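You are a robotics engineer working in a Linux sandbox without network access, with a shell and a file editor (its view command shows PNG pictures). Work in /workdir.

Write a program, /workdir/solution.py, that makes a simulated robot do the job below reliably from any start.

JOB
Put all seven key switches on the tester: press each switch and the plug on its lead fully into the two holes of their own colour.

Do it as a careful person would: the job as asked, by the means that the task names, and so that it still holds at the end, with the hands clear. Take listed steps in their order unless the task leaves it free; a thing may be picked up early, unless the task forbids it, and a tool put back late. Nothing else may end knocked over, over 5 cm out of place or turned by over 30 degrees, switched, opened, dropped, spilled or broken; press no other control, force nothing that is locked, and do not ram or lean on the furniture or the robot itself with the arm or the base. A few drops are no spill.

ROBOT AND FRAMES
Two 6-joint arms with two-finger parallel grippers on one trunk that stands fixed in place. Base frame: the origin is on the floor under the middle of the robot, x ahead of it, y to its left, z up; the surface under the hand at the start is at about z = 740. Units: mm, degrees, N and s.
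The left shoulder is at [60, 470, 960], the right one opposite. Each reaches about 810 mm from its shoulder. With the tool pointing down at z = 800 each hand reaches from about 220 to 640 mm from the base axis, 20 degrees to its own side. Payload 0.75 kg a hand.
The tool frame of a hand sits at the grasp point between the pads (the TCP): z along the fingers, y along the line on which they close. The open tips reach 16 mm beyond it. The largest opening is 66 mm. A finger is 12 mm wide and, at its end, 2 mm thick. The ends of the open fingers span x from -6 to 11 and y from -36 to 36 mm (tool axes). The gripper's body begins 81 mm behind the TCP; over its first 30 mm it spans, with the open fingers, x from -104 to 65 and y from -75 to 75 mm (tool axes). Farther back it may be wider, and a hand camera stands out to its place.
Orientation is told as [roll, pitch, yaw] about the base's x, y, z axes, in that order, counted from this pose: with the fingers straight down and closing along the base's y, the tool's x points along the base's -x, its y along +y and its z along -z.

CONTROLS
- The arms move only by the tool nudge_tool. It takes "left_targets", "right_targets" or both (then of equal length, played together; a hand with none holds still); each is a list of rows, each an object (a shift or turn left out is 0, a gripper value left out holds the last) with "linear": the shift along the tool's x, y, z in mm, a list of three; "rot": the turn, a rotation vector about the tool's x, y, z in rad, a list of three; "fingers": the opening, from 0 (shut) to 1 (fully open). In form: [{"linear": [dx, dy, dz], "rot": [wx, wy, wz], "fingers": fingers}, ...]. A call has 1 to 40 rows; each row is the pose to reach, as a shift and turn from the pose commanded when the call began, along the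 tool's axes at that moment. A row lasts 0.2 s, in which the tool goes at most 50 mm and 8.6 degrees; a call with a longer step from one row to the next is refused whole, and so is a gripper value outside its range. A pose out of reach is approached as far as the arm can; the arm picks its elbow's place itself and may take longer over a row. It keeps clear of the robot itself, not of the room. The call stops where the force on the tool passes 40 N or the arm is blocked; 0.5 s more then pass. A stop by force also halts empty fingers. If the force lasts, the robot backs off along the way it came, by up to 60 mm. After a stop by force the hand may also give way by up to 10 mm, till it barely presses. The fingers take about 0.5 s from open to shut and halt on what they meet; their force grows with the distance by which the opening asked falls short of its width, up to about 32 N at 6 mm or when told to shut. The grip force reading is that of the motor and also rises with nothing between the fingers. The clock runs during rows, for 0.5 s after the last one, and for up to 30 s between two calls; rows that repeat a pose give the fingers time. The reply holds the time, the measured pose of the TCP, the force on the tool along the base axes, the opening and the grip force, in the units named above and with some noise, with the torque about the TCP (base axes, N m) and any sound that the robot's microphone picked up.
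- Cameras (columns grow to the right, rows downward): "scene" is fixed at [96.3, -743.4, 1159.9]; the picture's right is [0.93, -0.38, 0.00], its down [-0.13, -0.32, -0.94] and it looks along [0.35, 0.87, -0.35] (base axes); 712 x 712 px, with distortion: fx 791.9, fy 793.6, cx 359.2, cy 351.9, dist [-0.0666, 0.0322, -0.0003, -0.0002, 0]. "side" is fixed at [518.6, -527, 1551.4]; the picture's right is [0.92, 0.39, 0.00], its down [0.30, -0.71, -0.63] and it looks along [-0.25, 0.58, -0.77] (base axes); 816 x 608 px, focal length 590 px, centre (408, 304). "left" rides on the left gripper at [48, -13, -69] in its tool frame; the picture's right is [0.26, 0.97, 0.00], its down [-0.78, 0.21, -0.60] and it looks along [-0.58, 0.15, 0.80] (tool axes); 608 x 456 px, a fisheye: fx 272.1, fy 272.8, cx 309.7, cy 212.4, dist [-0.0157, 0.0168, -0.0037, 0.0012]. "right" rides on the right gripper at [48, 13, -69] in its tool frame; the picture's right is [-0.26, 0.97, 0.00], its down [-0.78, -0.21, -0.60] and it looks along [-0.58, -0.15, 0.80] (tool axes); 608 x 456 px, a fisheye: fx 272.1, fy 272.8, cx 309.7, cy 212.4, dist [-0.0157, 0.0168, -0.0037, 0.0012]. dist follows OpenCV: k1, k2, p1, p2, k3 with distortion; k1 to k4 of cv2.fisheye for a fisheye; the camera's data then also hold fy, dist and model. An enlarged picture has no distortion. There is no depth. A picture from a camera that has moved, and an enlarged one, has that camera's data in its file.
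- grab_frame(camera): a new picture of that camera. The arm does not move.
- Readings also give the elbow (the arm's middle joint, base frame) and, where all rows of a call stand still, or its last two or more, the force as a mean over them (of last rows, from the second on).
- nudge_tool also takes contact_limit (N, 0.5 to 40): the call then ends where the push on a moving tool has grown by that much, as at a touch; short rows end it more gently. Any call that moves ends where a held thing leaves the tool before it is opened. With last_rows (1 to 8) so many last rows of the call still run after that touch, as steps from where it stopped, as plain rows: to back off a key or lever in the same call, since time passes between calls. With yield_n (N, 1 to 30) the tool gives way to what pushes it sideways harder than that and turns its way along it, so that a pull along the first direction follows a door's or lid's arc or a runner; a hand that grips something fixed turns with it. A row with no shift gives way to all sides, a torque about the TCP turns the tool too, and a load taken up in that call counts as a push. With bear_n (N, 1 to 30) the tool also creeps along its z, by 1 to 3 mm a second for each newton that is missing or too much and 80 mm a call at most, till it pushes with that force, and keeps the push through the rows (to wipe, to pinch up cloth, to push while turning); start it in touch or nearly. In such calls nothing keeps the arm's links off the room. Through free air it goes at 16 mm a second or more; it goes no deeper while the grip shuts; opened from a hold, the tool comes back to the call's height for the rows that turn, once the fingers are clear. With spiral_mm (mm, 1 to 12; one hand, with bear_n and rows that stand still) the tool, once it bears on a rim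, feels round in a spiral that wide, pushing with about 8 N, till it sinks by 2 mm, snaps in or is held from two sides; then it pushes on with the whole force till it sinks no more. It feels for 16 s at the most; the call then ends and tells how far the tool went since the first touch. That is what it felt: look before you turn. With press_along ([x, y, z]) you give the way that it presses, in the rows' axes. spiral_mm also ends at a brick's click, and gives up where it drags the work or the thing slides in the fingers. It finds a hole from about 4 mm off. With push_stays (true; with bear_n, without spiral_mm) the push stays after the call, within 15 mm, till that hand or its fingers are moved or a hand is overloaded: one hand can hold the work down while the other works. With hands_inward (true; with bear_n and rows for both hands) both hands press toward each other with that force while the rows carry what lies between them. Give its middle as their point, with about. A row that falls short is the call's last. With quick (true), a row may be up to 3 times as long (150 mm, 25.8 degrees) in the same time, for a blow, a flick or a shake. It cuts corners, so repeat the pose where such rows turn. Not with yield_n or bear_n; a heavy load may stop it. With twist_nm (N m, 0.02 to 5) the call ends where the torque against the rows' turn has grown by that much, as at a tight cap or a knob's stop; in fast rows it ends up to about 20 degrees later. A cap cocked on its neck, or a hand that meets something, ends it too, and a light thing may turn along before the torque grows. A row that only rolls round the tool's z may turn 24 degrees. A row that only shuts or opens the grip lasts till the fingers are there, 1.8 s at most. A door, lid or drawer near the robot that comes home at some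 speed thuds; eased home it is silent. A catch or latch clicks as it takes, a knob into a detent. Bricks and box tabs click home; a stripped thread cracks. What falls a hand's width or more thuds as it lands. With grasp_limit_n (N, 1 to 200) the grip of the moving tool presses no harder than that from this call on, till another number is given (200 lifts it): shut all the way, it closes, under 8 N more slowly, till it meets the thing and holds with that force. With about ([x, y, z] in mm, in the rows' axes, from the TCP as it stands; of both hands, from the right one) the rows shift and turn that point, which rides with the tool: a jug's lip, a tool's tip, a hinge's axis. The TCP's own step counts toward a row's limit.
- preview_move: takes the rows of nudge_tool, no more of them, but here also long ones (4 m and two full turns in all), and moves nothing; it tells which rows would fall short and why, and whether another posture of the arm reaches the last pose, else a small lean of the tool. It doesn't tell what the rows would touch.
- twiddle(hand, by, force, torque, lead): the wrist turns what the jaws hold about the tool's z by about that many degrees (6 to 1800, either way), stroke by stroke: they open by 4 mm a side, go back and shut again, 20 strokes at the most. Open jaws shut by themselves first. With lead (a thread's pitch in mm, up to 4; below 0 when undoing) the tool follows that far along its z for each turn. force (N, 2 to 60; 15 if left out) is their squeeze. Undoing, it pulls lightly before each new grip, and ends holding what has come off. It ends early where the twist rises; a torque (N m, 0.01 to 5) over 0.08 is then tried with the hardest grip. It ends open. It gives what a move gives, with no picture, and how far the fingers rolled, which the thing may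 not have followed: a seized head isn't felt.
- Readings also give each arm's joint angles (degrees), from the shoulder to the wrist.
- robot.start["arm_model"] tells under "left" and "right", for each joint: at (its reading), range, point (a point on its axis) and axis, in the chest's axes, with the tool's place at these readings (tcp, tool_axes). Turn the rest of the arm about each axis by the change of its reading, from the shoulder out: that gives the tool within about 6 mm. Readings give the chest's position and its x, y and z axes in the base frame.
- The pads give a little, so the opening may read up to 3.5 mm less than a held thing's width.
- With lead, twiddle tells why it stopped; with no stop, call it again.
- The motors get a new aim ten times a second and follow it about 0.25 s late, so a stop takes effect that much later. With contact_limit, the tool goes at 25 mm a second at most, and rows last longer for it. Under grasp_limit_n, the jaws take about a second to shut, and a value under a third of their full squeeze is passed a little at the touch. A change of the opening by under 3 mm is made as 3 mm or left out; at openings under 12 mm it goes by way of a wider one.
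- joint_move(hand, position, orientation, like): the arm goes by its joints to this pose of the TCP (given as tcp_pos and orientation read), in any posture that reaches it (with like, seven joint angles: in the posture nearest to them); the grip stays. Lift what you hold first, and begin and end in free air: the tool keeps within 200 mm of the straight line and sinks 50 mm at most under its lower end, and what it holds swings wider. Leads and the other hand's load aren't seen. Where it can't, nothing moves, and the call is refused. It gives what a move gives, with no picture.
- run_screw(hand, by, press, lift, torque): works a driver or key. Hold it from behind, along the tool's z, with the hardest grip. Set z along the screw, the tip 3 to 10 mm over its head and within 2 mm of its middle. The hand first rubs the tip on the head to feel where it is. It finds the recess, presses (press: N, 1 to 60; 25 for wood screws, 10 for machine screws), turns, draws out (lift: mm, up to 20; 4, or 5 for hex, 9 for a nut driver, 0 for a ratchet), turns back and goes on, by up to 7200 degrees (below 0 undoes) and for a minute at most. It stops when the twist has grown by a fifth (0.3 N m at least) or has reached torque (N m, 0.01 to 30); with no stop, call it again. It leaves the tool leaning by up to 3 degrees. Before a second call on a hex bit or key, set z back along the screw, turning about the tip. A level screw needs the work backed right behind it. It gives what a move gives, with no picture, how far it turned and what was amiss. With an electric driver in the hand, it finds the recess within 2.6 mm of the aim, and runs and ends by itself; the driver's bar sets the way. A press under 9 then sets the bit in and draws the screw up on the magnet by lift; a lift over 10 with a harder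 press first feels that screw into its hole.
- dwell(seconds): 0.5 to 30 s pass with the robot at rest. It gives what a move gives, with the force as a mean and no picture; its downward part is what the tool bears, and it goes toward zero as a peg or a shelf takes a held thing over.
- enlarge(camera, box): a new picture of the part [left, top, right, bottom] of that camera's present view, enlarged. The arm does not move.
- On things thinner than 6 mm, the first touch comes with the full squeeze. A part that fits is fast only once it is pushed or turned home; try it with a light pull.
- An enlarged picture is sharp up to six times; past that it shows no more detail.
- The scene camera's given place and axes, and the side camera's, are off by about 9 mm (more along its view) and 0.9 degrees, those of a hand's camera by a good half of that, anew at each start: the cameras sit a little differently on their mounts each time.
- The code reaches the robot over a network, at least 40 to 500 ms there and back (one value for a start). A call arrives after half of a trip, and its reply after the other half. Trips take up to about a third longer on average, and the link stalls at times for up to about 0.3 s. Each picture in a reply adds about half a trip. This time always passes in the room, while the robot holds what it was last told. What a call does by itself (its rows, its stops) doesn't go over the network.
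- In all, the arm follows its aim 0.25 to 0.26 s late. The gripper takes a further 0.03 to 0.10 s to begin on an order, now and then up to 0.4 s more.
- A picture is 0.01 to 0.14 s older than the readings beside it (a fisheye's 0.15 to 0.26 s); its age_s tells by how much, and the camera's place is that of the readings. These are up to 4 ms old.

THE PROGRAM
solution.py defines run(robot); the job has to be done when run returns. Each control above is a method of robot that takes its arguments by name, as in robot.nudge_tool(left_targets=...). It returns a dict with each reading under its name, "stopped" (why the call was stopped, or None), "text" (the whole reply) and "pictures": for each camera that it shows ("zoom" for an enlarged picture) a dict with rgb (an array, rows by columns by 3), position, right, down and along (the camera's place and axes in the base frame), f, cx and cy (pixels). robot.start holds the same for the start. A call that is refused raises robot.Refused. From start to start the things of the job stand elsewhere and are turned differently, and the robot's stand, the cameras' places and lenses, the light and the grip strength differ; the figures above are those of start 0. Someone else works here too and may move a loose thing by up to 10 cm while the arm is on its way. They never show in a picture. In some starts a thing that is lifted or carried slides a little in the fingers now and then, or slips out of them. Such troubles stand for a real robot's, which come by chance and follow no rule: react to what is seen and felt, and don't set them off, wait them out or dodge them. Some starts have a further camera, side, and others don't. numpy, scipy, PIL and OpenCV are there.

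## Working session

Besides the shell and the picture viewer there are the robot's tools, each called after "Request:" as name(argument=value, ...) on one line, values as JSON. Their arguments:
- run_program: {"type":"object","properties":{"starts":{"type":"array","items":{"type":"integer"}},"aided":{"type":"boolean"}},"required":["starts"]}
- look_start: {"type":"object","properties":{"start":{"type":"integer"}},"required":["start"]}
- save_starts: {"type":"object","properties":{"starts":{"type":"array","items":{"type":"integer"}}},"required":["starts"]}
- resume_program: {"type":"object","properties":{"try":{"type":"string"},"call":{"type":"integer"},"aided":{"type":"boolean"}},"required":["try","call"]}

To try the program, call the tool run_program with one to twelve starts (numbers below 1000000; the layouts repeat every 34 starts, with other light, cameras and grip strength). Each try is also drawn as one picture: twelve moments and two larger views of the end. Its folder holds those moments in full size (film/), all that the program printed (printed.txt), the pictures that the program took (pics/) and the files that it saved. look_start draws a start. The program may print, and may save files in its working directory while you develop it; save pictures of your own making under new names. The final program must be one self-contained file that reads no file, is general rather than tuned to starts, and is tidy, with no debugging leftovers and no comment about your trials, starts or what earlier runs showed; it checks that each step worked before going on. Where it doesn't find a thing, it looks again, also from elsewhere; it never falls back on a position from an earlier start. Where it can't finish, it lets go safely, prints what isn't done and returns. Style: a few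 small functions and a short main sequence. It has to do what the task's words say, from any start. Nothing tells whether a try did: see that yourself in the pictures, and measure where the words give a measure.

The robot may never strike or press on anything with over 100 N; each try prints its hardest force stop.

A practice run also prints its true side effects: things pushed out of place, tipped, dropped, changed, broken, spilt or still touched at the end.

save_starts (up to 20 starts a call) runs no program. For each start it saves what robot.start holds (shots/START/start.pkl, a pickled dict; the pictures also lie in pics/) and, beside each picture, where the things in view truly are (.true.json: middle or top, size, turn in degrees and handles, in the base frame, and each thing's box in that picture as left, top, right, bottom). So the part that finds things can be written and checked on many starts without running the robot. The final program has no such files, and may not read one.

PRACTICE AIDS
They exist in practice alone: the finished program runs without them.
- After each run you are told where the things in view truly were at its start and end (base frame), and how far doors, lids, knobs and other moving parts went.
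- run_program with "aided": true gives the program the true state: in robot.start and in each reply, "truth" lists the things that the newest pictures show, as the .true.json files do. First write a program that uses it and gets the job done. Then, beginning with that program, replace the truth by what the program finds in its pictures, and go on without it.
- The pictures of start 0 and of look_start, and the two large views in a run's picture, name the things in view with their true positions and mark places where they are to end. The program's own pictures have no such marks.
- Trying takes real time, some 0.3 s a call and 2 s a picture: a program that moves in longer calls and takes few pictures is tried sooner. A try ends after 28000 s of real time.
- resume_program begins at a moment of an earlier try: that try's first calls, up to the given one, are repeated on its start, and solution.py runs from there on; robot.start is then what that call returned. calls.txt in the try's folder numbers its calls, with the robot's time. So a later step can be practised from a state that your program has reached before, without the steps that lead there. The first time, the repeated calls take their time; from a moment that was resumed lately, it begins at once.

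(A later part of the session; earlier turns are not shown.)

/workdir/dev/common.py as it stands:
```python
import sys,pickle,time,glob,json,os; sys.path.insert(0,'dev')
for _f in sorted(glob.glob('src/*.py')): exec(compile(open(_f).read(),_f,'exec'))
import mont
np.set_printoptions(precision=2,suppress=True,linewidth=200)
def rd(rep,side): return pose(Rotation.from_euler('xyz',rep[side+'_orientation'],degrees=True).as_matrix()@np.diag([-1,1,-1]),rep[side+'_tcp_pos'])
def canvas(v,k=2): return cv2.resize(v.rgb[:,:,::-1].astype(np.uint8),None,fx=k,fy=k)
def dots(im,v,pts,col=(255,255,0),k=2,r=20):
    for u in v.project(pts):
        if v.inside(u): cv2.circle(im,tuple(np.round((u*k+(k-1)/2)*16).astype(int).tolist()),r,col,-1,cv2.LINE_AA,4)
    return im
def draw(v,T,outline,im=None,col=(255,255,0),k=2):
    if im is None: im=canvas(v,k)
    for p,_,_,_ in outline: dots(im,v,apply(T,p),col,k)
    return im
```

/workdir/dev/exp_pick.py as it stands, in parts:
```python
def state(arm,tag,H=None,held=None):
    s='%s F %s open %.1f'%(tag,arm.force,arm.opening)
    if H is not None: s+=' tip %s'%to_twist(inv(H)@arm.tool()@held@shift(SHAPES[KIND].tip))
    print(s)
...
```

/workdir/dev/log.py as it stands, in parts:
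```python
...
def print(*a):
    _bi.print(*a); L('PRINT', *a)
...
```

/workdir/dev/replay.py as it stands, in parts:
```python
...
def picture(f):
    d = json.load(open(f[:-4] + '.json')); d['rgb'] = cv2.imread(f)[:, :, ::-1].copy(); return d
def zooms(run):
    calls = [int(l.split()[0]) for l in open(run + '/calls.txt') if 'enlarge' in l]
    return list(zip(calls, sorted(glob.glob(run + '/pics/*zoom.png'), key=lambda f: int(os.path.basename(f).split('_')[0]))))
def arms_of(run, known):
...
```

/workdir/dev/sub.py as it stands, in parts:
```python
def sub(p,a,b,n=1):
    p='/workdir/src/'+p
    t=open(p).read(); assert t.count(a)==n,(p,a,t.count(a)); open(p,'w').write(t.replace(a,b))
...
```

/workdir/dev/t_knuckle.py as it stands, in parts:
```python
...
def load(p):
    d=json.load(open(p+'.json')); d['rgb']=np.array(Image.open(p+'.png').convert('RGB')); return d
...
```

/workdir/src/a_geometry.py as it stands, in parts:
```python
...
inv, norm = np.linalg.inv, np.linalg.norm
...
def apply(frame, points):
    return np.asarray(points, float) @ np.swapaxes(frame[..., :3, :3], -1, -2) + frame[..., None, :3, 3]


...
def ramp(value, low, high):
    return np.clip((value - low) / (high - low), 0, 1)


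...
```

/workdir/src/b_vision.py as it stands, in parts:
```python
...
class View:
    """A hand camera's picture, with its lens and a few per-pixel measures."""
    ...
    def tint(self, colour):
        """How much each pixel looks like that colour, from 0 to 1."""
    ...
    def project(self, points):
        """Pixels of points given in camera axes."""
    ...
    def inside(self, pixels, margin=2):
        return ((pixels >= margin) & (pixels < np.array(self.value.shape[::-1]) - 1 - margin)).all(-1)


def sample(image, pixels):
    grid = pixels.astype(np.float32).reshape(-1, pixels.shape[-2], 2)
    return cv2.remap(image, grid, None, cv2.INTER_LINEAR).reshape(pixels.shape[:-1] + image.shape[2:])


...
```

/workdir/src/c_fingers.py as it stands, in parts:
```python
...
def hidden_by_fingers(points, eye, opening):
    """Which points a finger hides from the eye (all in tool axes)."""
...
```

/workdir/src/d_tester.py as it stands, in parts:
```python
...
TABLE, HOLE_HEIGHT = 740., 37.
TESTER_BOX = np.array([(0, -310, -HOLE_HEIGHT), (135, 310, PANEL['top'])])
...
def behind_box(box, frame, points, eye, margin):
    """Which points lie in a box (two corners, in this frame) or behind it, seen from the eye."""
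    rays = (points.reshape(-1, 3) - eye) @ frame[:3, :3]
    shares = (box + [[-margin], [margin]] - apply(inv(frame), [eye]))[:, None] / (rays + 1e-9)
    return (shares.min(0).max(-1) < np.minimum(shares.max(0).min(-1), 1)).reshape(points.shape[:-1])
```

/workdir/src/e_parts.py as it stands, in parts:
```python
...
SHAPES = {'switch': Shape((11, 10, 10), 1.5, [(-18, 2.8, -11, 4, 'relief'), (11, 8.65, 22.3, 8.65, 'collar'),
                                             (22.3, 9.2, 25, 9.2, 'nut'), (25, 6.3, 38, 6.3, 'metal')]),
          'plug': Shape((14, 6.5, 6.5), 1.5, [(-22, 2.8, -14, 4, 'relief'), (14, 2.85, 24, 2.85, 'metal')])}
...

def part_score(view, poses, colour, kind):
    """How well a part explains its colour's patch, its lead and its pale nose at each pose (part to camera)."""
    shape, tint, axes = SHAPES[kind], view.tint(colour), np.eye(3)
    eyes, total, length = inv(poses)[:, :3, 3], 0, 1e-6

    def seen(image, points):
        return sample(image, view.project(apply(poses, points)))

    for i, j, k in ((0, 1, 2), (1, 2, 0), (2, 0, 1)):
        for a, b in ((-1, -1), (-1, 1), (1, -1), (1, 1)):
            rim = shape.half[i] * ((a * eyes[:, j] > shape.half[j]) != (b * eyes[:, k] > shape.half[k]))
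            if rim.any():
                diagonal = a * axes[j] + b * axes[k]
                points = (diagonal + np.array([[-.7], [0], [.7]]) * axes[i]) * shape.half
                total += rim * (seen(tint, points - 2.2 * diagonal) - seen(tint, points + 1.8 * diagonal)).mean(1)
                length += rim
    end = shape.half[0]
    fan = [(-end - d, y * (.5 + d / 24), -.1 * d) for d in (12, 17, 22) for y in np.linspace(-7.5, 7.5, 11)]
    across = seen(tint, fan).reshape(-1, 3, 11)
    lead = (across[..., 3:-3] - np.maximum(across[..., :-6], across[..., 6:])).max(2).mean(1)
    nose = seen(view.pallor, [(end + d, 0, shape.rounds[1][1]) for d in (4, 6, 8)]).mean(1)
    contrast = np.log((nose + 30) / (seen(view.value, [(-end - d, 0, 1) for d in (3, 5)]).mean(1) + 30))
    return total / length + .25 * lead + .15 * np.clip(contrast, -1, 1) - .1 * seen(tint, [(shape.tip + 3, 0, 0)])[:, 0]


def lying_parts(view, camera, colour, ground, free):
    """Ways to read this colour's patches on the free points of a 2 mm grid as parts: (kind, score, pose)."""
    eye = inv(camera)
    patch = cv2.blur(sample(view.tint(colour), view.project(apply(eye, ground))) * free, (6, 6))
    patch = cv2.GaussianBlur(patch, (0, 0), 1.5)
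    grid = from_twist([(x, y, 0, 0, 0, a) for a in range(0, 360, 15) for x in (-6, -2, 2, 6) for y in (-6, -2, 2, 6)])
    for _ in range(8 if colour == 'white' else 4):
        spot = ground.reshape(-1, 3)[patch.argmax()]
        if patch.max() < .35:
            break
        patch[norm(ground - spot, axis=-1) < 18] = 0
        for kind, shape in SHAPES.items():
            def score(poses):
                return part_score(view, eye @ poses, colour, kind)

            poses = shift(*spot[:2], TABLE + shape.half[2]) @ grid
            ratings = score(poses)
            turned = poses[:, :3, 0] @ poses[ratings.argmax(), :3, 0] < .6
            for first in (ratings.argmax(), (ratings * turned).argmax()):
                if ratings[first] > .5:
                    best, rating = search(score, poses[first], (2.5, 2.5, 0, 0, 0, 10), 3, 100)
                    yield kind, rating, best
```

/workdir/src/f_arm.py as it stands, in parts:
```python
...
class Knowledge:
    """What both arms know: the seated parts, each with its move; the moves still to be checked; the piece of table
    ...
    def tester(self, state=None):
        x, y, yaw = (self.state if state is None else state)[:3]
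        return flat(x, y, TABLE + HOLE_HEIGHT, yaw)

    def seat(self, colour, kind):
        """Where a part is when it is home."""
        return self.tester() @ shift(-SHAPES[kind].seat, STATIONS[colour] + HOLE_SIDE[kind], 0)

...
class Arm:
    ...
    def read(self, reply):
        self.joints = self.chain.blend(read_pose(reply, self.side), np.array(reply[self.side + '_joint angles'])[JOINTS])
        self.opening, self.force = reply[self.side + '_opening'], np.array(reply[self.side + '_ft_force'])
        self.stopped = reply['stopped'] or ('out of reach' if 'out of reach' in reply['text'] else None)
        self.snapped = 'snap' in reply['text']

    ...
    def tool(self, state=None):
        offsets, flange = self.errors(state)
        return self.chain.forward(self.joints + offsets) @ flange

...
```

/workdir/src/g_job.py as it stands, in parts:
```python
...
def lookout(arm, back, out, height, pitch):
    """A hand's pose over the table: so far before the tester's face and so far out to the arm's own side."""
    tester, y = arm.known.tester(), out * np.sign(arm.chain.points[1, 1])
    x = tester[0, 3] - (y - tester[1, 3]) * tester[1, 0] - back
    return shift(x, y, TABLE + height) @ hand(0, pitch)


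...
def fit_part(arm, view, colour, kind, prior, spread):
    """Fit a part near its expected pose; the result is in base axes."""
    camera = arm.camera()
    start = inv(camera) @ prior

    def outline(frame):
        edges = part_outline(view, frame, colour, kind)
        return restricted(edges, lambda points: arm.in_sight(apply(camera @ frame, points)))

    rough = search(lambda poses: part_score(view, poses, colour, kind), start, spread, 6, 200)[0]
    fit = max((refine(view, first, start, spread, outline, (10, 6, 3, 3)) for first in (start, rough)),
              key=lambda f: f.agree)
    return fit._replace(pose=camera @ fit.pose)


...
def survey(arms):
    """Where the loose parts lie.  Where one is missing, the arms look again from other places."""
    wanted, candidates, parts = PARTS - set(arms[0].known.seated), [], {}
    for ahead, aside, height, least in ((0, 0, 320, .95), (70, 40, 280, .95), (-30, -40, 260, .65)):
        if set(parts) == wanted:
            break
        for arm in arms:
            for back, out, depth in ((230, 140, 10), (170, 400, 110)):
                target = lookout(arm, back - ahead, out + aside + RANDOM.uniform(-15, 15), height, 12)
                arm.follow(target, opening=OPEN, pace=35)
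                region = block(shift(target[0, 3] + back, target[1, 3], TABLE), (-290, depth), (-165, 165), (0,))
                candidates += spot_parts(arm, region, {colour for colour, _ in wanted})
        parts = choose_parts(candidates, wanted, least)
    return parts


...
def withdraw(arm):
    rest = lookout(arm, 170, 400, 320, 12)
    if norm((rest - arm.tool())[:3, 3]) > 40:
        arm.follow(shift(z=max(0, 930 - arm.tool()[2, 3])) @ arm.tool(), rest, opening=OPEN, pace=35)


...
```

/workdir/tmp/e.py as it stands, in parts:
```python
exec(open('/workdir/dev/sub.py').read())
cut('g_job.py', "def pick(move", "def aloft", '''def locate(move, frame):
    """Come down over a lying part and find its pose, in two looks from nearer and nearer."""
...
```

View /workdir/tmp/m.png

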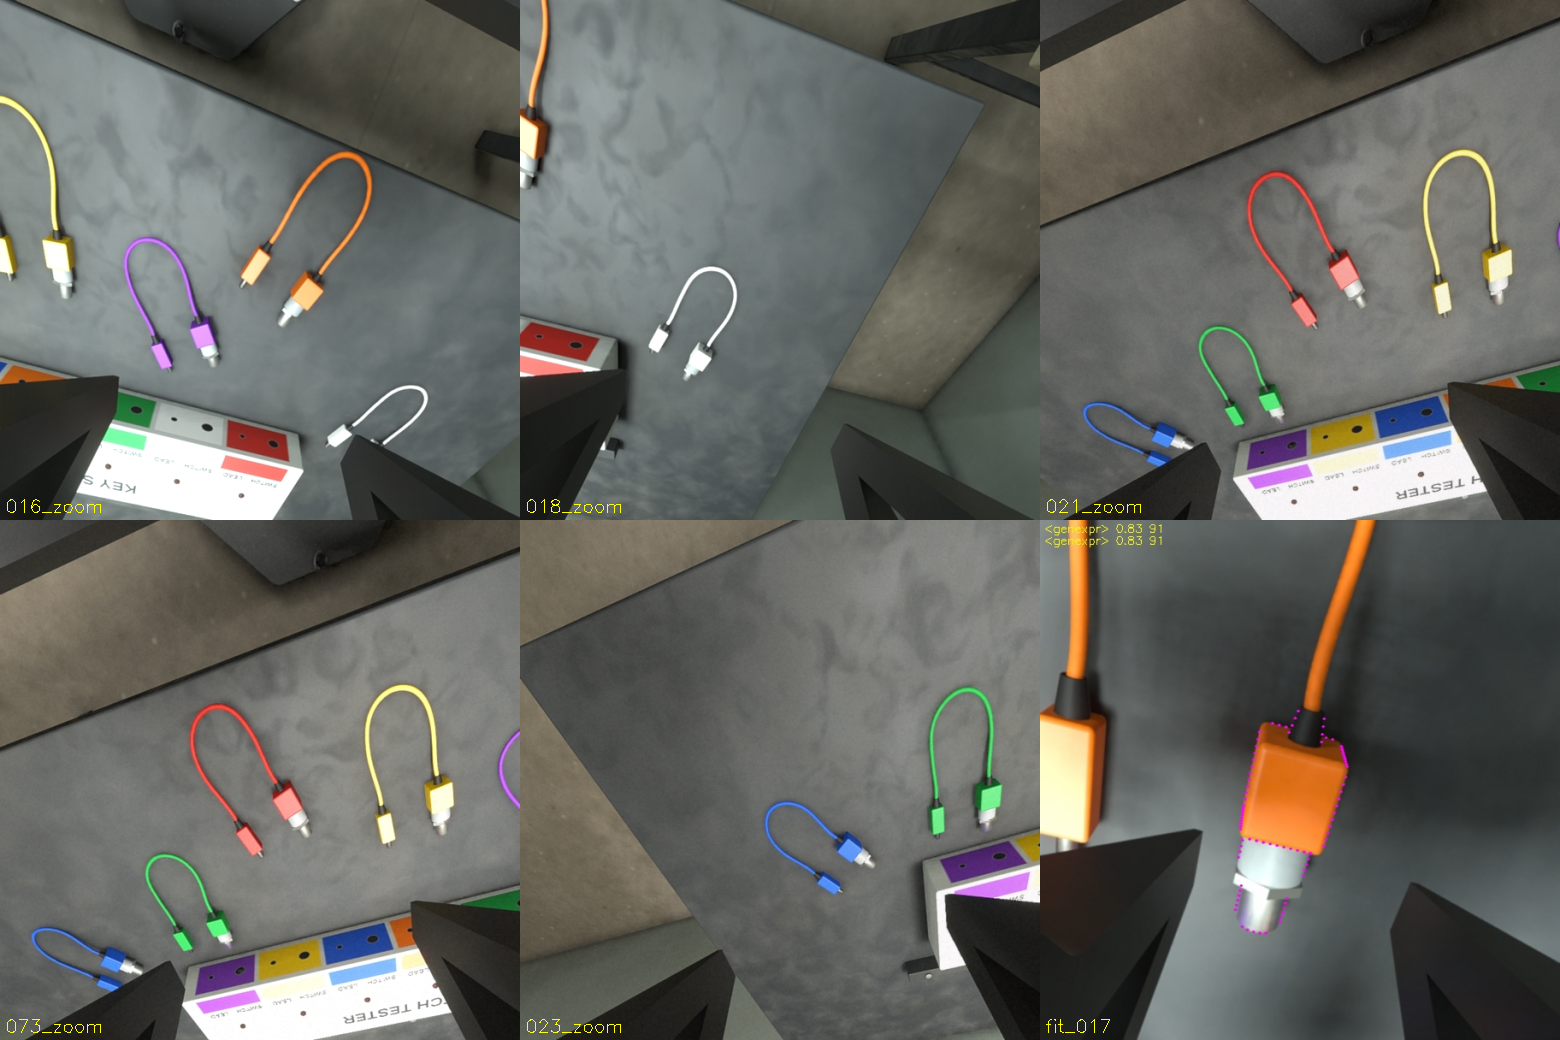

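```bash
cd /workdir && cat dev/replay.py; cat > dev/t_glare.py <<'E'
exec(open('dev/replay.py').read())
import collections
D = collections.defaultdict(list)
for run in sys.argv[1:]:
    Z = zooms(run); known = Knowledge(); arms, S = arms_of(run, known)
    plans = sorted(int(f.split('_')[-1][:-4]) for f in glob.glob(run + '/plan_*.pkl')); Zd = dict(Z)
    for s in S:
        if s['caller'] != 'spot_parts' or s['count'] < 60 or s['call'] not in Zd: continue
        nxt = [c for c in plans if c >= s['call']]
        if not nxt or nxt[0] > 400: continue
        P = pickle.load(open(run + '/plan_%03d.pkl' % nxt[0], 'rb')); known.state = P['state']; v = View(picture(Zd[s['call']])); eye = s['pose'] @ inv(known.tester())
        for (c, k), f in P['parts'].items():
            u = v.project(apply(eye @ f, [(x, y, SHAPES[k].half[2] - 2) for x in (-4, 0, 4) for y in (-1.5, 0, 1.5)]))
            if v.inside(u, 8).all():
                px = np.median(sample(v.rgb, u), 0); D[c].append((*px, np.median(sample(v.tint(c), u)), np.median(sample(v.hue, u)), np.median(sample(v.saturation, u)), int(run.split('start')[1])))
pickle.dump(dict(D), open('tmp/glare.pkl', 'wb'))
for c, d in D.items():
    d = np.array(d); b = d[d[:, :3].max(1) > 200]; print(c, len(d), len(b), 'weak', (b[:, 3] < .7).sum())
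    w = b[b[:, 3] < .7]
    for r in w[np.argsort(w[:, 2])][::max(1, len(w) // 8)]: print('   ', r)
E
python3 dev/t_glare.py runs/036_* runs/035_start26
```

```text
exec(open('dev/common.py').read())
def picture(f):
    d = json.load(open(f[:-4] + '.json')); d['rgb'] = cv2.imread(f)[:, :, ::-1].copy(); return d
def zooms(run):
    calls = [int(l.split()[0]) for l in open(run + '/calls.txt') if 'enlarge' in l]
    return list(zip(calls, sorted(glob.glob(run + '/pics/*zoom.png'), key=lambda f: int(os.path.basename(f).split('_')[0]))))
def arms_of(run, known):
    S = pickle.load(open(run + '/sights.pkl', 'rb')); arms = {}
    for s in S:
        if s['side'] in arms: continue
        a = arms[s['side']] = Arm.__new__(Arm); a.side, a.known, a.mount, a.nominal = s['side'], known, s['mount'], s['nominal']
        a.chain = Chain.__new__(Chain); a.chain.__dict__.update(s['chain']); a.joints = s['joints']
        a.held, a.kind, a.opening, a.sighted, a.shunned = None, None, 66., None, defaultdict(float)
    return arms, S
red 156 152 weak 6
    [253.85 169.91 160.96   0.68   5.83   0.37  26.  ]
    [247.01 171.03 163.99   0.51   5.22   0.34 335.  ]
    [252.5  176.66 168.93   0.48   5.68   0.33 335.  ]
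    [248.2  177.09 170.07   0.38   5.47   0.31 335.  ]
    [254.25 183.52 175.74   0.33   6.14   0.31  26.  ]
    [254.44 189.38 181.37   0.22   6.35   0.29 335.  ]
orange 569 476 weak 20
    [254.3  203.41 105.67   0.    39.46   0.58 335.  ]
    [254.82 221.44 155.51   0.    39.8    0.39  26.  ]
    [254.68 222.17 157.8    0.    39.97   0.38  26.  ]
    [254.68 223.87 162.29   0.    40.04   0.36  26.  ]
    [254.78 236.49 168.62   0.    47.46   0.34 335.  ]
    [254.78 236.98 179.71   0.    45.77   0.29 335.  ]
    [254.73 237.67 184.59   0.    45.54   0.28  26.  ]
    [254.85 242.99 189.47   0.    49.     0.26  26.  ]
    [254.79 246.69 192.04   0.    52.43   0.25  26.  ]
    [254.86 250.95 197.     0.    56.06   0.23  26.  ]
yellow 621 597 weak 184
    [208.44 193.71 100.78   0.    51.86   0.17 335.  ]
    [254.98 254.95 164.41   0.62  59.99   0.36 323.  ]
    [254.79 254.89 176.52   0.34  60.     0.31 323.  ]
    [254.56 254.58 198.74   0.    60.05   0.22  26.  ]
    [254.61 254.56 211.97   0.    59.84   0.17  26.  ]
    [254.66 254.35 218.9    0.    59.56   0.14 335.  ]
    [254.51 254.78 232.18   0.    60.     0.09 335.  ]
    [254.81 254.78 248.1    0.    60.04   0.03 335.  ]
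purple 432 334 weak 13
    [210.96 148.9  223.74   0.5  289.67   0.33 323.  ]
    [226.51 168.78 241.95   0.3  287.58   0.3   26.  ]
    [227.89 169.95 242.86   0.3  287.66   0.3   26.  ]
    [246.19 163.93 253.38   0.61 295.27   0.35  26.  ]
    [236.43 163.42 253.93   0.64 287.96   0.36  26.  ]
    [245.95 182.86 254.55   0.18 292.74   0.28  26.  ]
    [247.88 169.45 254.61   0.48 295.15   0.33  26.  ]
    [236.16 161.08 254.82   0.69 288.04   0.37 335.  ]
    [254.88 165.38 254.84   0.6  300.     0.35  26.  ]
    [242.21 163.06 254.86   0.65 291.69   0.36 335.  ]
    [222.01 163.93 254.87   0.63 278.37   0.36 335.  ]
    [237.75 163.78 254.89   0.63 288.85   0.36 335.  ]
    [241.69 179.57 254.92   0.26 289.61   0.29 335.  ]
white 379 309 weak 0
green 470 305 weak 1
    [166.27 254.68 180.46   0.57 129.64   0.35  26.  ]
blue 560 492 weak 0
```

```bash
cd /workdir && cat > dev/t_tint.py <<'E'
exec(open('dev/replay.py').read())
import collections
VAR = sys.argv[1]
_init = View.__init__
def init(self, picture):
    _init(self, picture)
    glare = ramp(self.value, 235, 250)
    if VAR != 'old':
        self.saturation = self.saturation * (1 + float(VAR.split(',')[0]) * glare)
        self.hue = self.hue - float(VAR.split(',')[1]) * glare * ramp(self.hue, 20, 36) * (self.hue < 70)
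View.__init__ = init
R = collections.defaultdict(list); F = collections.defaultdict(list)
for run in sys.argv[2:]:
    Z = zooms(run); known = Knowledge(); arms, S = arms_of(run, known)
    plans = sorted(int(f.split('_')[-1][:-4]) for f in glob.glob(run + '/plan_*.pkl')); Zd = dict(Z)
    S = [s for s in S if s['caller'] == 'spot_parts' and s['count'] > 80 and s['call'] in Zd and s['call'] <= plans[-1]]
    for s in S[::max(1, len(S) // (24 if run[-3:] in ('335', 't26') else 7))]:
        c0 = [c for c in plans if c >= s['call']][0]
        P = pickle.load(open(run + '/plan_%03d.pkl' % c0, 'rb')); known.state = P['state']; v = View(picture(Zd[s['call']])); cam = known.tester() @ inv(s['pose']); tool = cam @ inv(s['mount'])
        ground = np.dstack(np.meshgrid(np.arange(200, 600, 2), np.arange(tool[1, 3] - 185, tool[1, 3] + 185, 2), TABLE + 9.))
        boxes = [(TESTER_BOX, known.tester())] + [(SHAPES[key[1]].box, known.seat(*key)) for key in P['seated']]
        free = ~np.any([behind_box(*box, ground, cam[:3, 3], 4) for box in boxes], 0) & (ground[..., 0] < known.state[0] + 10)
        for c in {k[0] for k in P['parts']} - {'white'}:
            cands = list(lying_parts(v, cam, c, ground, free))
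            for k in SHAPES:
                f = P['parts'].get((c, k))
                if f is None: continue
                good = [x[0] == k and norm((x[2] - f)[:2, 3]) < 14 and x[2][:3, 0] @ f[:3, 0] > .85 for x in cands]
                if v.inside(v.project(apply(inv(cam) @ f, [(0, 0, 0)])), 40).all() and abs(f[1, 3] - tool[1, 3]) < 150 and not hidden_by_fingers(apply(inv(tool) @ f, [(-15, 0, 0), (15, 0, 0)]), s['mount'][:3, 3], 66).any():
                    R[c].append(max([x[1] for x, g in zip(cands, good) if g] + [0]))
                F[c].append(max([x[1] for x in cands if x[0] == k and all(norm((x[2] - P['parts'].get((c, q), np.eye(4)))[:2, 3]) > 25 for q in SHAPES)] + [0]))
for c in sorted(R): print(VAR, c, len(R[c]), 'true', np.percentile(R[c], (0, 2, 5, 10, 25, 50)), 'below .95:', (np.array(R[c]) < .95).sum(), 'false', np.sort(F[c])[-4:])
E
(python3 dev/t_tint.py old runs/036_* runs/035_start26 > tmp/ta.txt 2>&1 & python3 dev/t_tint.py 1,7 runs/036_* runs/035_start26 > tmp/tb.txt 2>&1; wait); cat tmp/ta.txt tmp/tb.txt
```

```text
old blue 48 true [1.27 1.27 1.3  1.3  1.32 1.33] below .95: 0 false [0.66 0.68 0.73 0.79]
old green 54 true [1.26 1.27 1.28 1.29 1.32 1.34] below .95: 0 false [0.7  0.71 0.71 0.73]
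old orange 39 true [0.   0.   0.   0.   1.22 1.3 ] below .95: 6 false [0.69 0.69 0.7  0.76]
old purple 85 true [1.09 1.15 1.2  1.24 1.3  1.35] below .95: 0 false [0.7  0.72 0.75 0.77]
old red 23 true [1.21 1.21 1.22 1.23 1.29 1.34] below .95: 0 false [0.69 0.7  0.71 0.75]
old yellow 96 true [0.   0.   0.   0.   0.9  1.27] below .95: 30 false [0.7  0.7  0.73 0.75]
1,7 blue 48 true [1.15 1.15 1.17 1.22 1.29 1.33] below .95: 0 false [0.67 0.69 0.73 0.79]
1,7 green 54 true [1.17 1.22 1.23 1.26 1.31 1.34] below .95: 0 false [0.69 0.71 0.71 0.72]
1,7 orange 39 true [0.   0.   0.   1.1  1.27 1.31] below .95: 3 false [0.63 0.66 0.67 0.75]
1,7 purple 85 true [1.13 1.22 1.24 1.27 1.32 1.35] below .95: 0 false [0.71 0.71 0.72 0.78]
1,7 red 23 true [1.18 1.2  1.23 1.27 1.3  1.35] below .95: 0 false [0.71 0.75 0.76 0.77]
1,7 yellow 96 true [0.   0.   0.   0.   1.06 1.31] below .95: 17 false [0.69 0.73 0.74 1.02]
```

```bash
cd /workdir && python3 - <<'E'
s=open('dev/t_tint.py').read()
s=s.replace("""                F[c].append(""","""                    if R[c][-1] < .95 and os.environ.get('CROPS'):
                        u = v.project(apply(inv(cam) @ f, [(0, 0, 0)]))[0].astype(int); im = cv2.copyMakeBorder(v.rgb[:, :, ::-1].astype(np.uint8), 60, 60, 60, 60, 0)[u[1]:u[1] + 120, u[0]:u[0] + 120]
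                        t = cv2.copyMakeBorder((255 * v.tint(c)).astype(np.uint8), 60, 60, 60, 60, 0)[u[1]:u[1] + 120, u[0]:u[0] + 120]
                        im = cv2.resize(np.vstack([im, cv2.merge([t] * 3)]), None, fx=1.3, fy=1.3); cv2.putText(im, '%s %s %s %.2f' % (run[-3:], c[0], k[0], R[c][-1]), (2, 12), 0, .45, (0, 255, 255)); CR.append(im)
                F[c].append(""").replace("R = coll","CR = []; R = coll")
s+="""
if CR:
    CR = CR[:30]; CR += [0 * CR[0]] * (-len(CR) % 10); cv2.imwrite('tmp/m.png', np.vstack([np.hstack(CR[i:i + 10]) for i in range(0, len(CR), 10)]))
"""
s=s.replace("- {'white'}:","& set(os.environ.get('COL', 'red green orange blue yellow purple').split()):")
open('dev/t_tint.py','w').write(s)
E
CROPS=1 COL="yellow orange" python3 dev/t_tint.py 1,7 runs/036_* runs/035_start26
```

```text
1,7 orange 39 true [0.   0.   0.   1.11 1.26 1.31] below .95: 3 false [0.63 0.65 0.66 0.74]
1,7 yellow 96 true [0.   0.   0.   0.   1.06 1.31] below .95: 17 false [0.7  0.73 0.75 1.01]
```

View /workdir/tmp/m.png

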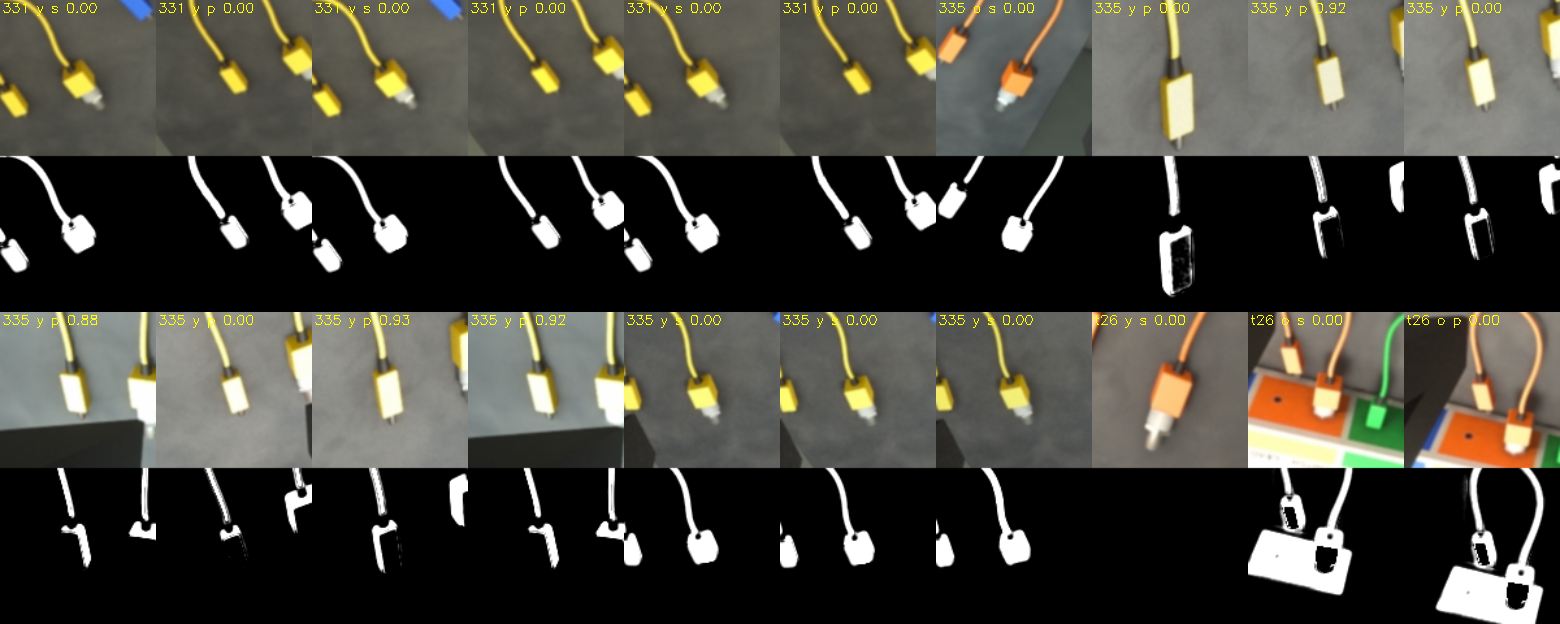

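```bash
cd /workdir && python3 - <<'E'
s=open('dev/t_tint.py').read()
s=s.replace("    if VAR != 'old':","    if ',' in VAR:")
s=s.replace("View.__init__ = init","""View.__init__ = init
_tint = View.tint
def tint(self, colour):
    if ('p', colour) not in self.tints:
        t = _tint(self, colour); k = int(VAR[1:])
        self.tints['p', colour] = np.maximum(t, ramp(self.value, 190, 215) * cv2.morphologyEx(t, cv2.MORPH_CLOSE if VAR[0] == 'c' else cv2.MORPH_DILATE, np.ones((k, k))))
    return self.tints['p', colour]
if VAR[0] in 'cd': View.tint = tint""")
s=s.replace(" & (ground[..., 0] < known.state[0] + 10)","").replace("                if f is None: continue","                if f is None or run[-3:] == 't26' and c0 in (525, 599): continue")
open('dev/t_tint.py','w').write(s)
E
(for v in old c25; do python3 dev/t_tint.py $v runs/036_* runs/035_start26; done > tmp/ta.txt 2>&1 & for v in d9 d15; do CROPS=1 python3 dev/t_tint.py $v runs/036_* runs/035_start26; done > tmp/tb.txt 2>&1; wait); cat tmp/ta.txt tmp/tb.txt
```

```text
old blue 48 true [1.27 1.27 1.3  1.31 1.32 1.33] below .95: 0 false [0.66 0.67 0.72 0.8 ]
old green 54 true [1.26 1.27 1.28 1.29 1.31 1.34] below .95: 0 false [0.69 0.71 0.71 0.73]
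old orange 35 true [0.   0.   0.71 1.17 1.26 1.31] below .95: 2 false [0.66 0.68 0.69 0.86]
old purple 85 true [1.07 1.15 1.21 1.24 1.3  1.34] below .95: 0 false [0.7  0.72 0.75 0.76]
old red 23 true [1.21 1.21 1.22 1.23 1.29 1.34] below .95: 0 false [0.69 0.7  0.71 0.75]
old yellow 95 true [0.   0.   0.45 0.84 0.99 1.28] below .95: 18 false [0.69 0.69 0.73 0.75]
c25 blue 48 true [1.27 1.27 1.3  1.3  1.32 1.34] below .95: 0 false [0.67 0.68 0.74 0.8 ]
c25 green 54 true [1.27 1.27 1.28 1.29 1.32 1.34] below .95: 0 false [0.7  0.7  0.71 0.73]
c25 orange 35 true [1.05 1.12 1.2  1.24 1.27 1.31] below .95: 0 false [0.69 0.7  0.76 0.88]
c25 purple 85 true [1.22 1.24 1.26 1.27 1.31 1.34] below .95: 0 false [0.7  0.72 0.74 0.75]
c25 red 23 true [1.2  1.21 1.22 1.25 1.32 1.36] below .95: 0 false [0.71 0.71 0.71 0.75]
c25 yellow 95 true [0.   0.   0.75 0.89 1.07 1.29] below .95: 11 false [0.7  0.7  0.73 0.76]
d9 blue 48 true [1.27 1.27 1.29 1.3  1.3  1.32] below .95: 0 false [0.67 0.68 0.72 0.79]
d9 green 54 true [1.27 1.27 1.29 1.29 1.31 1.34] below .95: 0 false [0.69 0.71 0.71 0.72]
d9 orange 35 true [1.11 1.13 1.18 1.21 1.26 1.29] below .95: 0 false [0.63 0.66 0.72 0.87]
d9 purple 85 true [1.23 1.25 1.27 1.27 1.32 1.34] below .95: 0 false [0.7  0.71 0.74 0.76]
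d9 red 23 true [1.2  1.21 1.21 1.23 1.32 1.35] below .95: 0 false [0.67 0.68 0.71 0.75]
d9 yellow 95 true [0.   0.9  1.01 1.08 1.16 1.29] below .95: 3 false [0.75 0.75 0.95 0.99]
d15 blue 48 true [1.2  1.21 1.22 1.27 1.3  1.32] below .95: 0 false [0.67 0.68 0.71 0.8 ]
d15 green 54 true [1.21 1.22 1.24 1.26 1.29 1.33] below .95: 0 false [0.68 0.71 0.72 0.73]
d15 orange 35 true [1.11 1.14 1.18 1.22 1.25 1.28] below .95: 0 false [0.78 0.86 0.94 0.95]
d15 purple 85 true [1.21 1.24 1.25 1.27 1.29 1.34] below .95: 0 false [0.7  0.73 0.74 0.75]
d15 red 23 true [1.15 1.17 1.21 1.22 1.3  1.33] below .95: 0 false [0.67 0.69 0.71 0.75]
d15 yellow 95 true [0.   0.   1.07 1.1  1.18 1.28] below .95: 4 false [0.84 0.85 0.97 1.01]
```

```bash
cd /workdir && python3 - <<'E'
exec(open('dev/sub.py').read())
sub('e_parts.py', '''def part_score(view, poses, colour, kind):
    """How well a part explains its colour's patch, its lead and its pale nose at each pose (part to camera)."""
    shape, tint, axes = SHAPES[kind], view.tint(colour), np.eye(3)
''', '''def part_score(view, poses, tint, kind):
    """How well a part explains its colour's patch, its lead and its pale nose at each pose (part to camera)."""
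    shape, axes = SHAPES[kind], np.eye(3)
''')
sub('e_parts.py', '''    """Ways to read this colour's patches on the free points of a 2 mm grid as parts: (kind, score, pose)."""
    eye = inv(camera)
    patch = cv2.blur(sample(view.tint(colour), view.project(apply(eye, ground))) * free, (6, 6))
''', '''    """Ways to read this colour's patches on the free points of a 2 mm grid as parts: (kind, score, pose).
    Bright pixels next to the colour count with it, since glare washes it out."""
    eye, tint = inv(camera), view.tint(colour)
    if colour != 'white':
        tint = np.maximum(tint, ramp(view.value, 190, 215) * cv2.dilate(tint, np.ones((9, 9))))
    patch = cv2.blur(sample(tint, view.project(apply(eye, ground))) * free, (6, 6))
''')
sub('e_parts.py', "return part_score(view, eye @ poses, colour, kind)", "return part_score(view, eye @ poses, tint, kind)")
sub('g_job.py', "part_score(view, poses, colour, kind), start", "part_score(view, poses, view.tint(colour), kind), start")
sub('g_job.py', """            for back, out, depth in ((230, 140, 10), (170, 400, 110)):
""", """            for back, out, depth, half in ((230, 140, 10, 165), (170, 420, 110, 200)):
""")
sub('g_job.py', "(-290, depth), (-165, 165), (0,))", "(-290, depth), (-half, half), (0,))")
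sub('g_job.py', "rest = lookout(arm, 170, 400, 320, 12)", "rest = lookout(arm, 170, 420, 320, 12)")
E
awk 'length>120' src/*.py; python3 dev/t_tint.py old runs/036_start335 runs/035_start26 runs/036_start311; python3 dev/build.py dev/hooks.py dev/log.py; rm -rf runs/036_start3{11,23,30,31,32,33,34,36,37,38,39}/pics
```

```text
old blue 10 true [1.29 1.29 1.29 1.29 1.29 1.31] below .95: 0 false [0.58 0.6  0.64 0.68]
old green 22 true [1.28 1.28 1.29 1.29 1.3  1.34] below .95: 0 false [0.65 0.65 0.67 0.67]
old orange 12 true [1.11 1.13 1.16 1.2  1.26 1.27] below .95: 0 false [0.6  0.6  0.67 0.73]
old purple 29 true [1.26 1.26 1.26 1.27 1.28 1.33] below .95: 0 false [0.67 0.68 0.68 0.7 ]
old red 14 true [1.21 1.21 1.21 1.21 1.29 1.34] below .95: 0 false [0.64 0.66 0.67 0.71]
old yellow 40 true [0.   0.55 0.91 1.   1.09 1.14] below .95: 3 false [0.71 0.73 0.95 0.99]
```

```bash
cd /workdir && ls && ls runs | tail -5 && df -h . | tail -1 && wc -l solution.py src/*.py && cat dev/stat.sh && cat dev/build.py
```

```text
dev
pics
runs
shots
solution.py
src
start0
tmp
036_start335
036_start336
036_start337
036_start338
036_start339
/dev/vda        252G  3.7G   78G   5% /
  1550 solution.py
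    82 src/a_geometry.py
   153 src/b_vision.py
    57 src/c_fingers.py
    65 src/d_tester.py
   135 src/e_parts.py
   292 src/f_arm.py
   645 src/g_job.py
  2979 total
#!/bin/bash
# one short report per try
for d in "$@"; do
  echo "== $d moves $(grep -c MOVE $d/log.txt) $(grep END $d/log.txt) surprises $(grep -c surprise $d/log.txt) nosnap $(grep -c 'snapped False' $d/log.txt) repress $(grep -c REPRESS $d/log.txt) missing $(grep survey $d/log.txt | grep -vc 'missing \[\]') maxshort $(grep shortfall $d/log.txt | awk '{print $NF}' | sort -g | sed -n '1p;$p' | tr '\n' ' ')"
  grep "PRINT\|Error\|DROP" $d/log.txt | cut -c1-130 | uniq -c | head -${N:-6}
done
import sys,glob
t=''.join(open(f).read() for f in sorted(glob.glob('/workdir/src/*.py')))
for f in sys.argv[1:]: t+=open(f).read()
open('/workdir/solution.py','w').write(t)
compile(t,'solution.py','exec')
```

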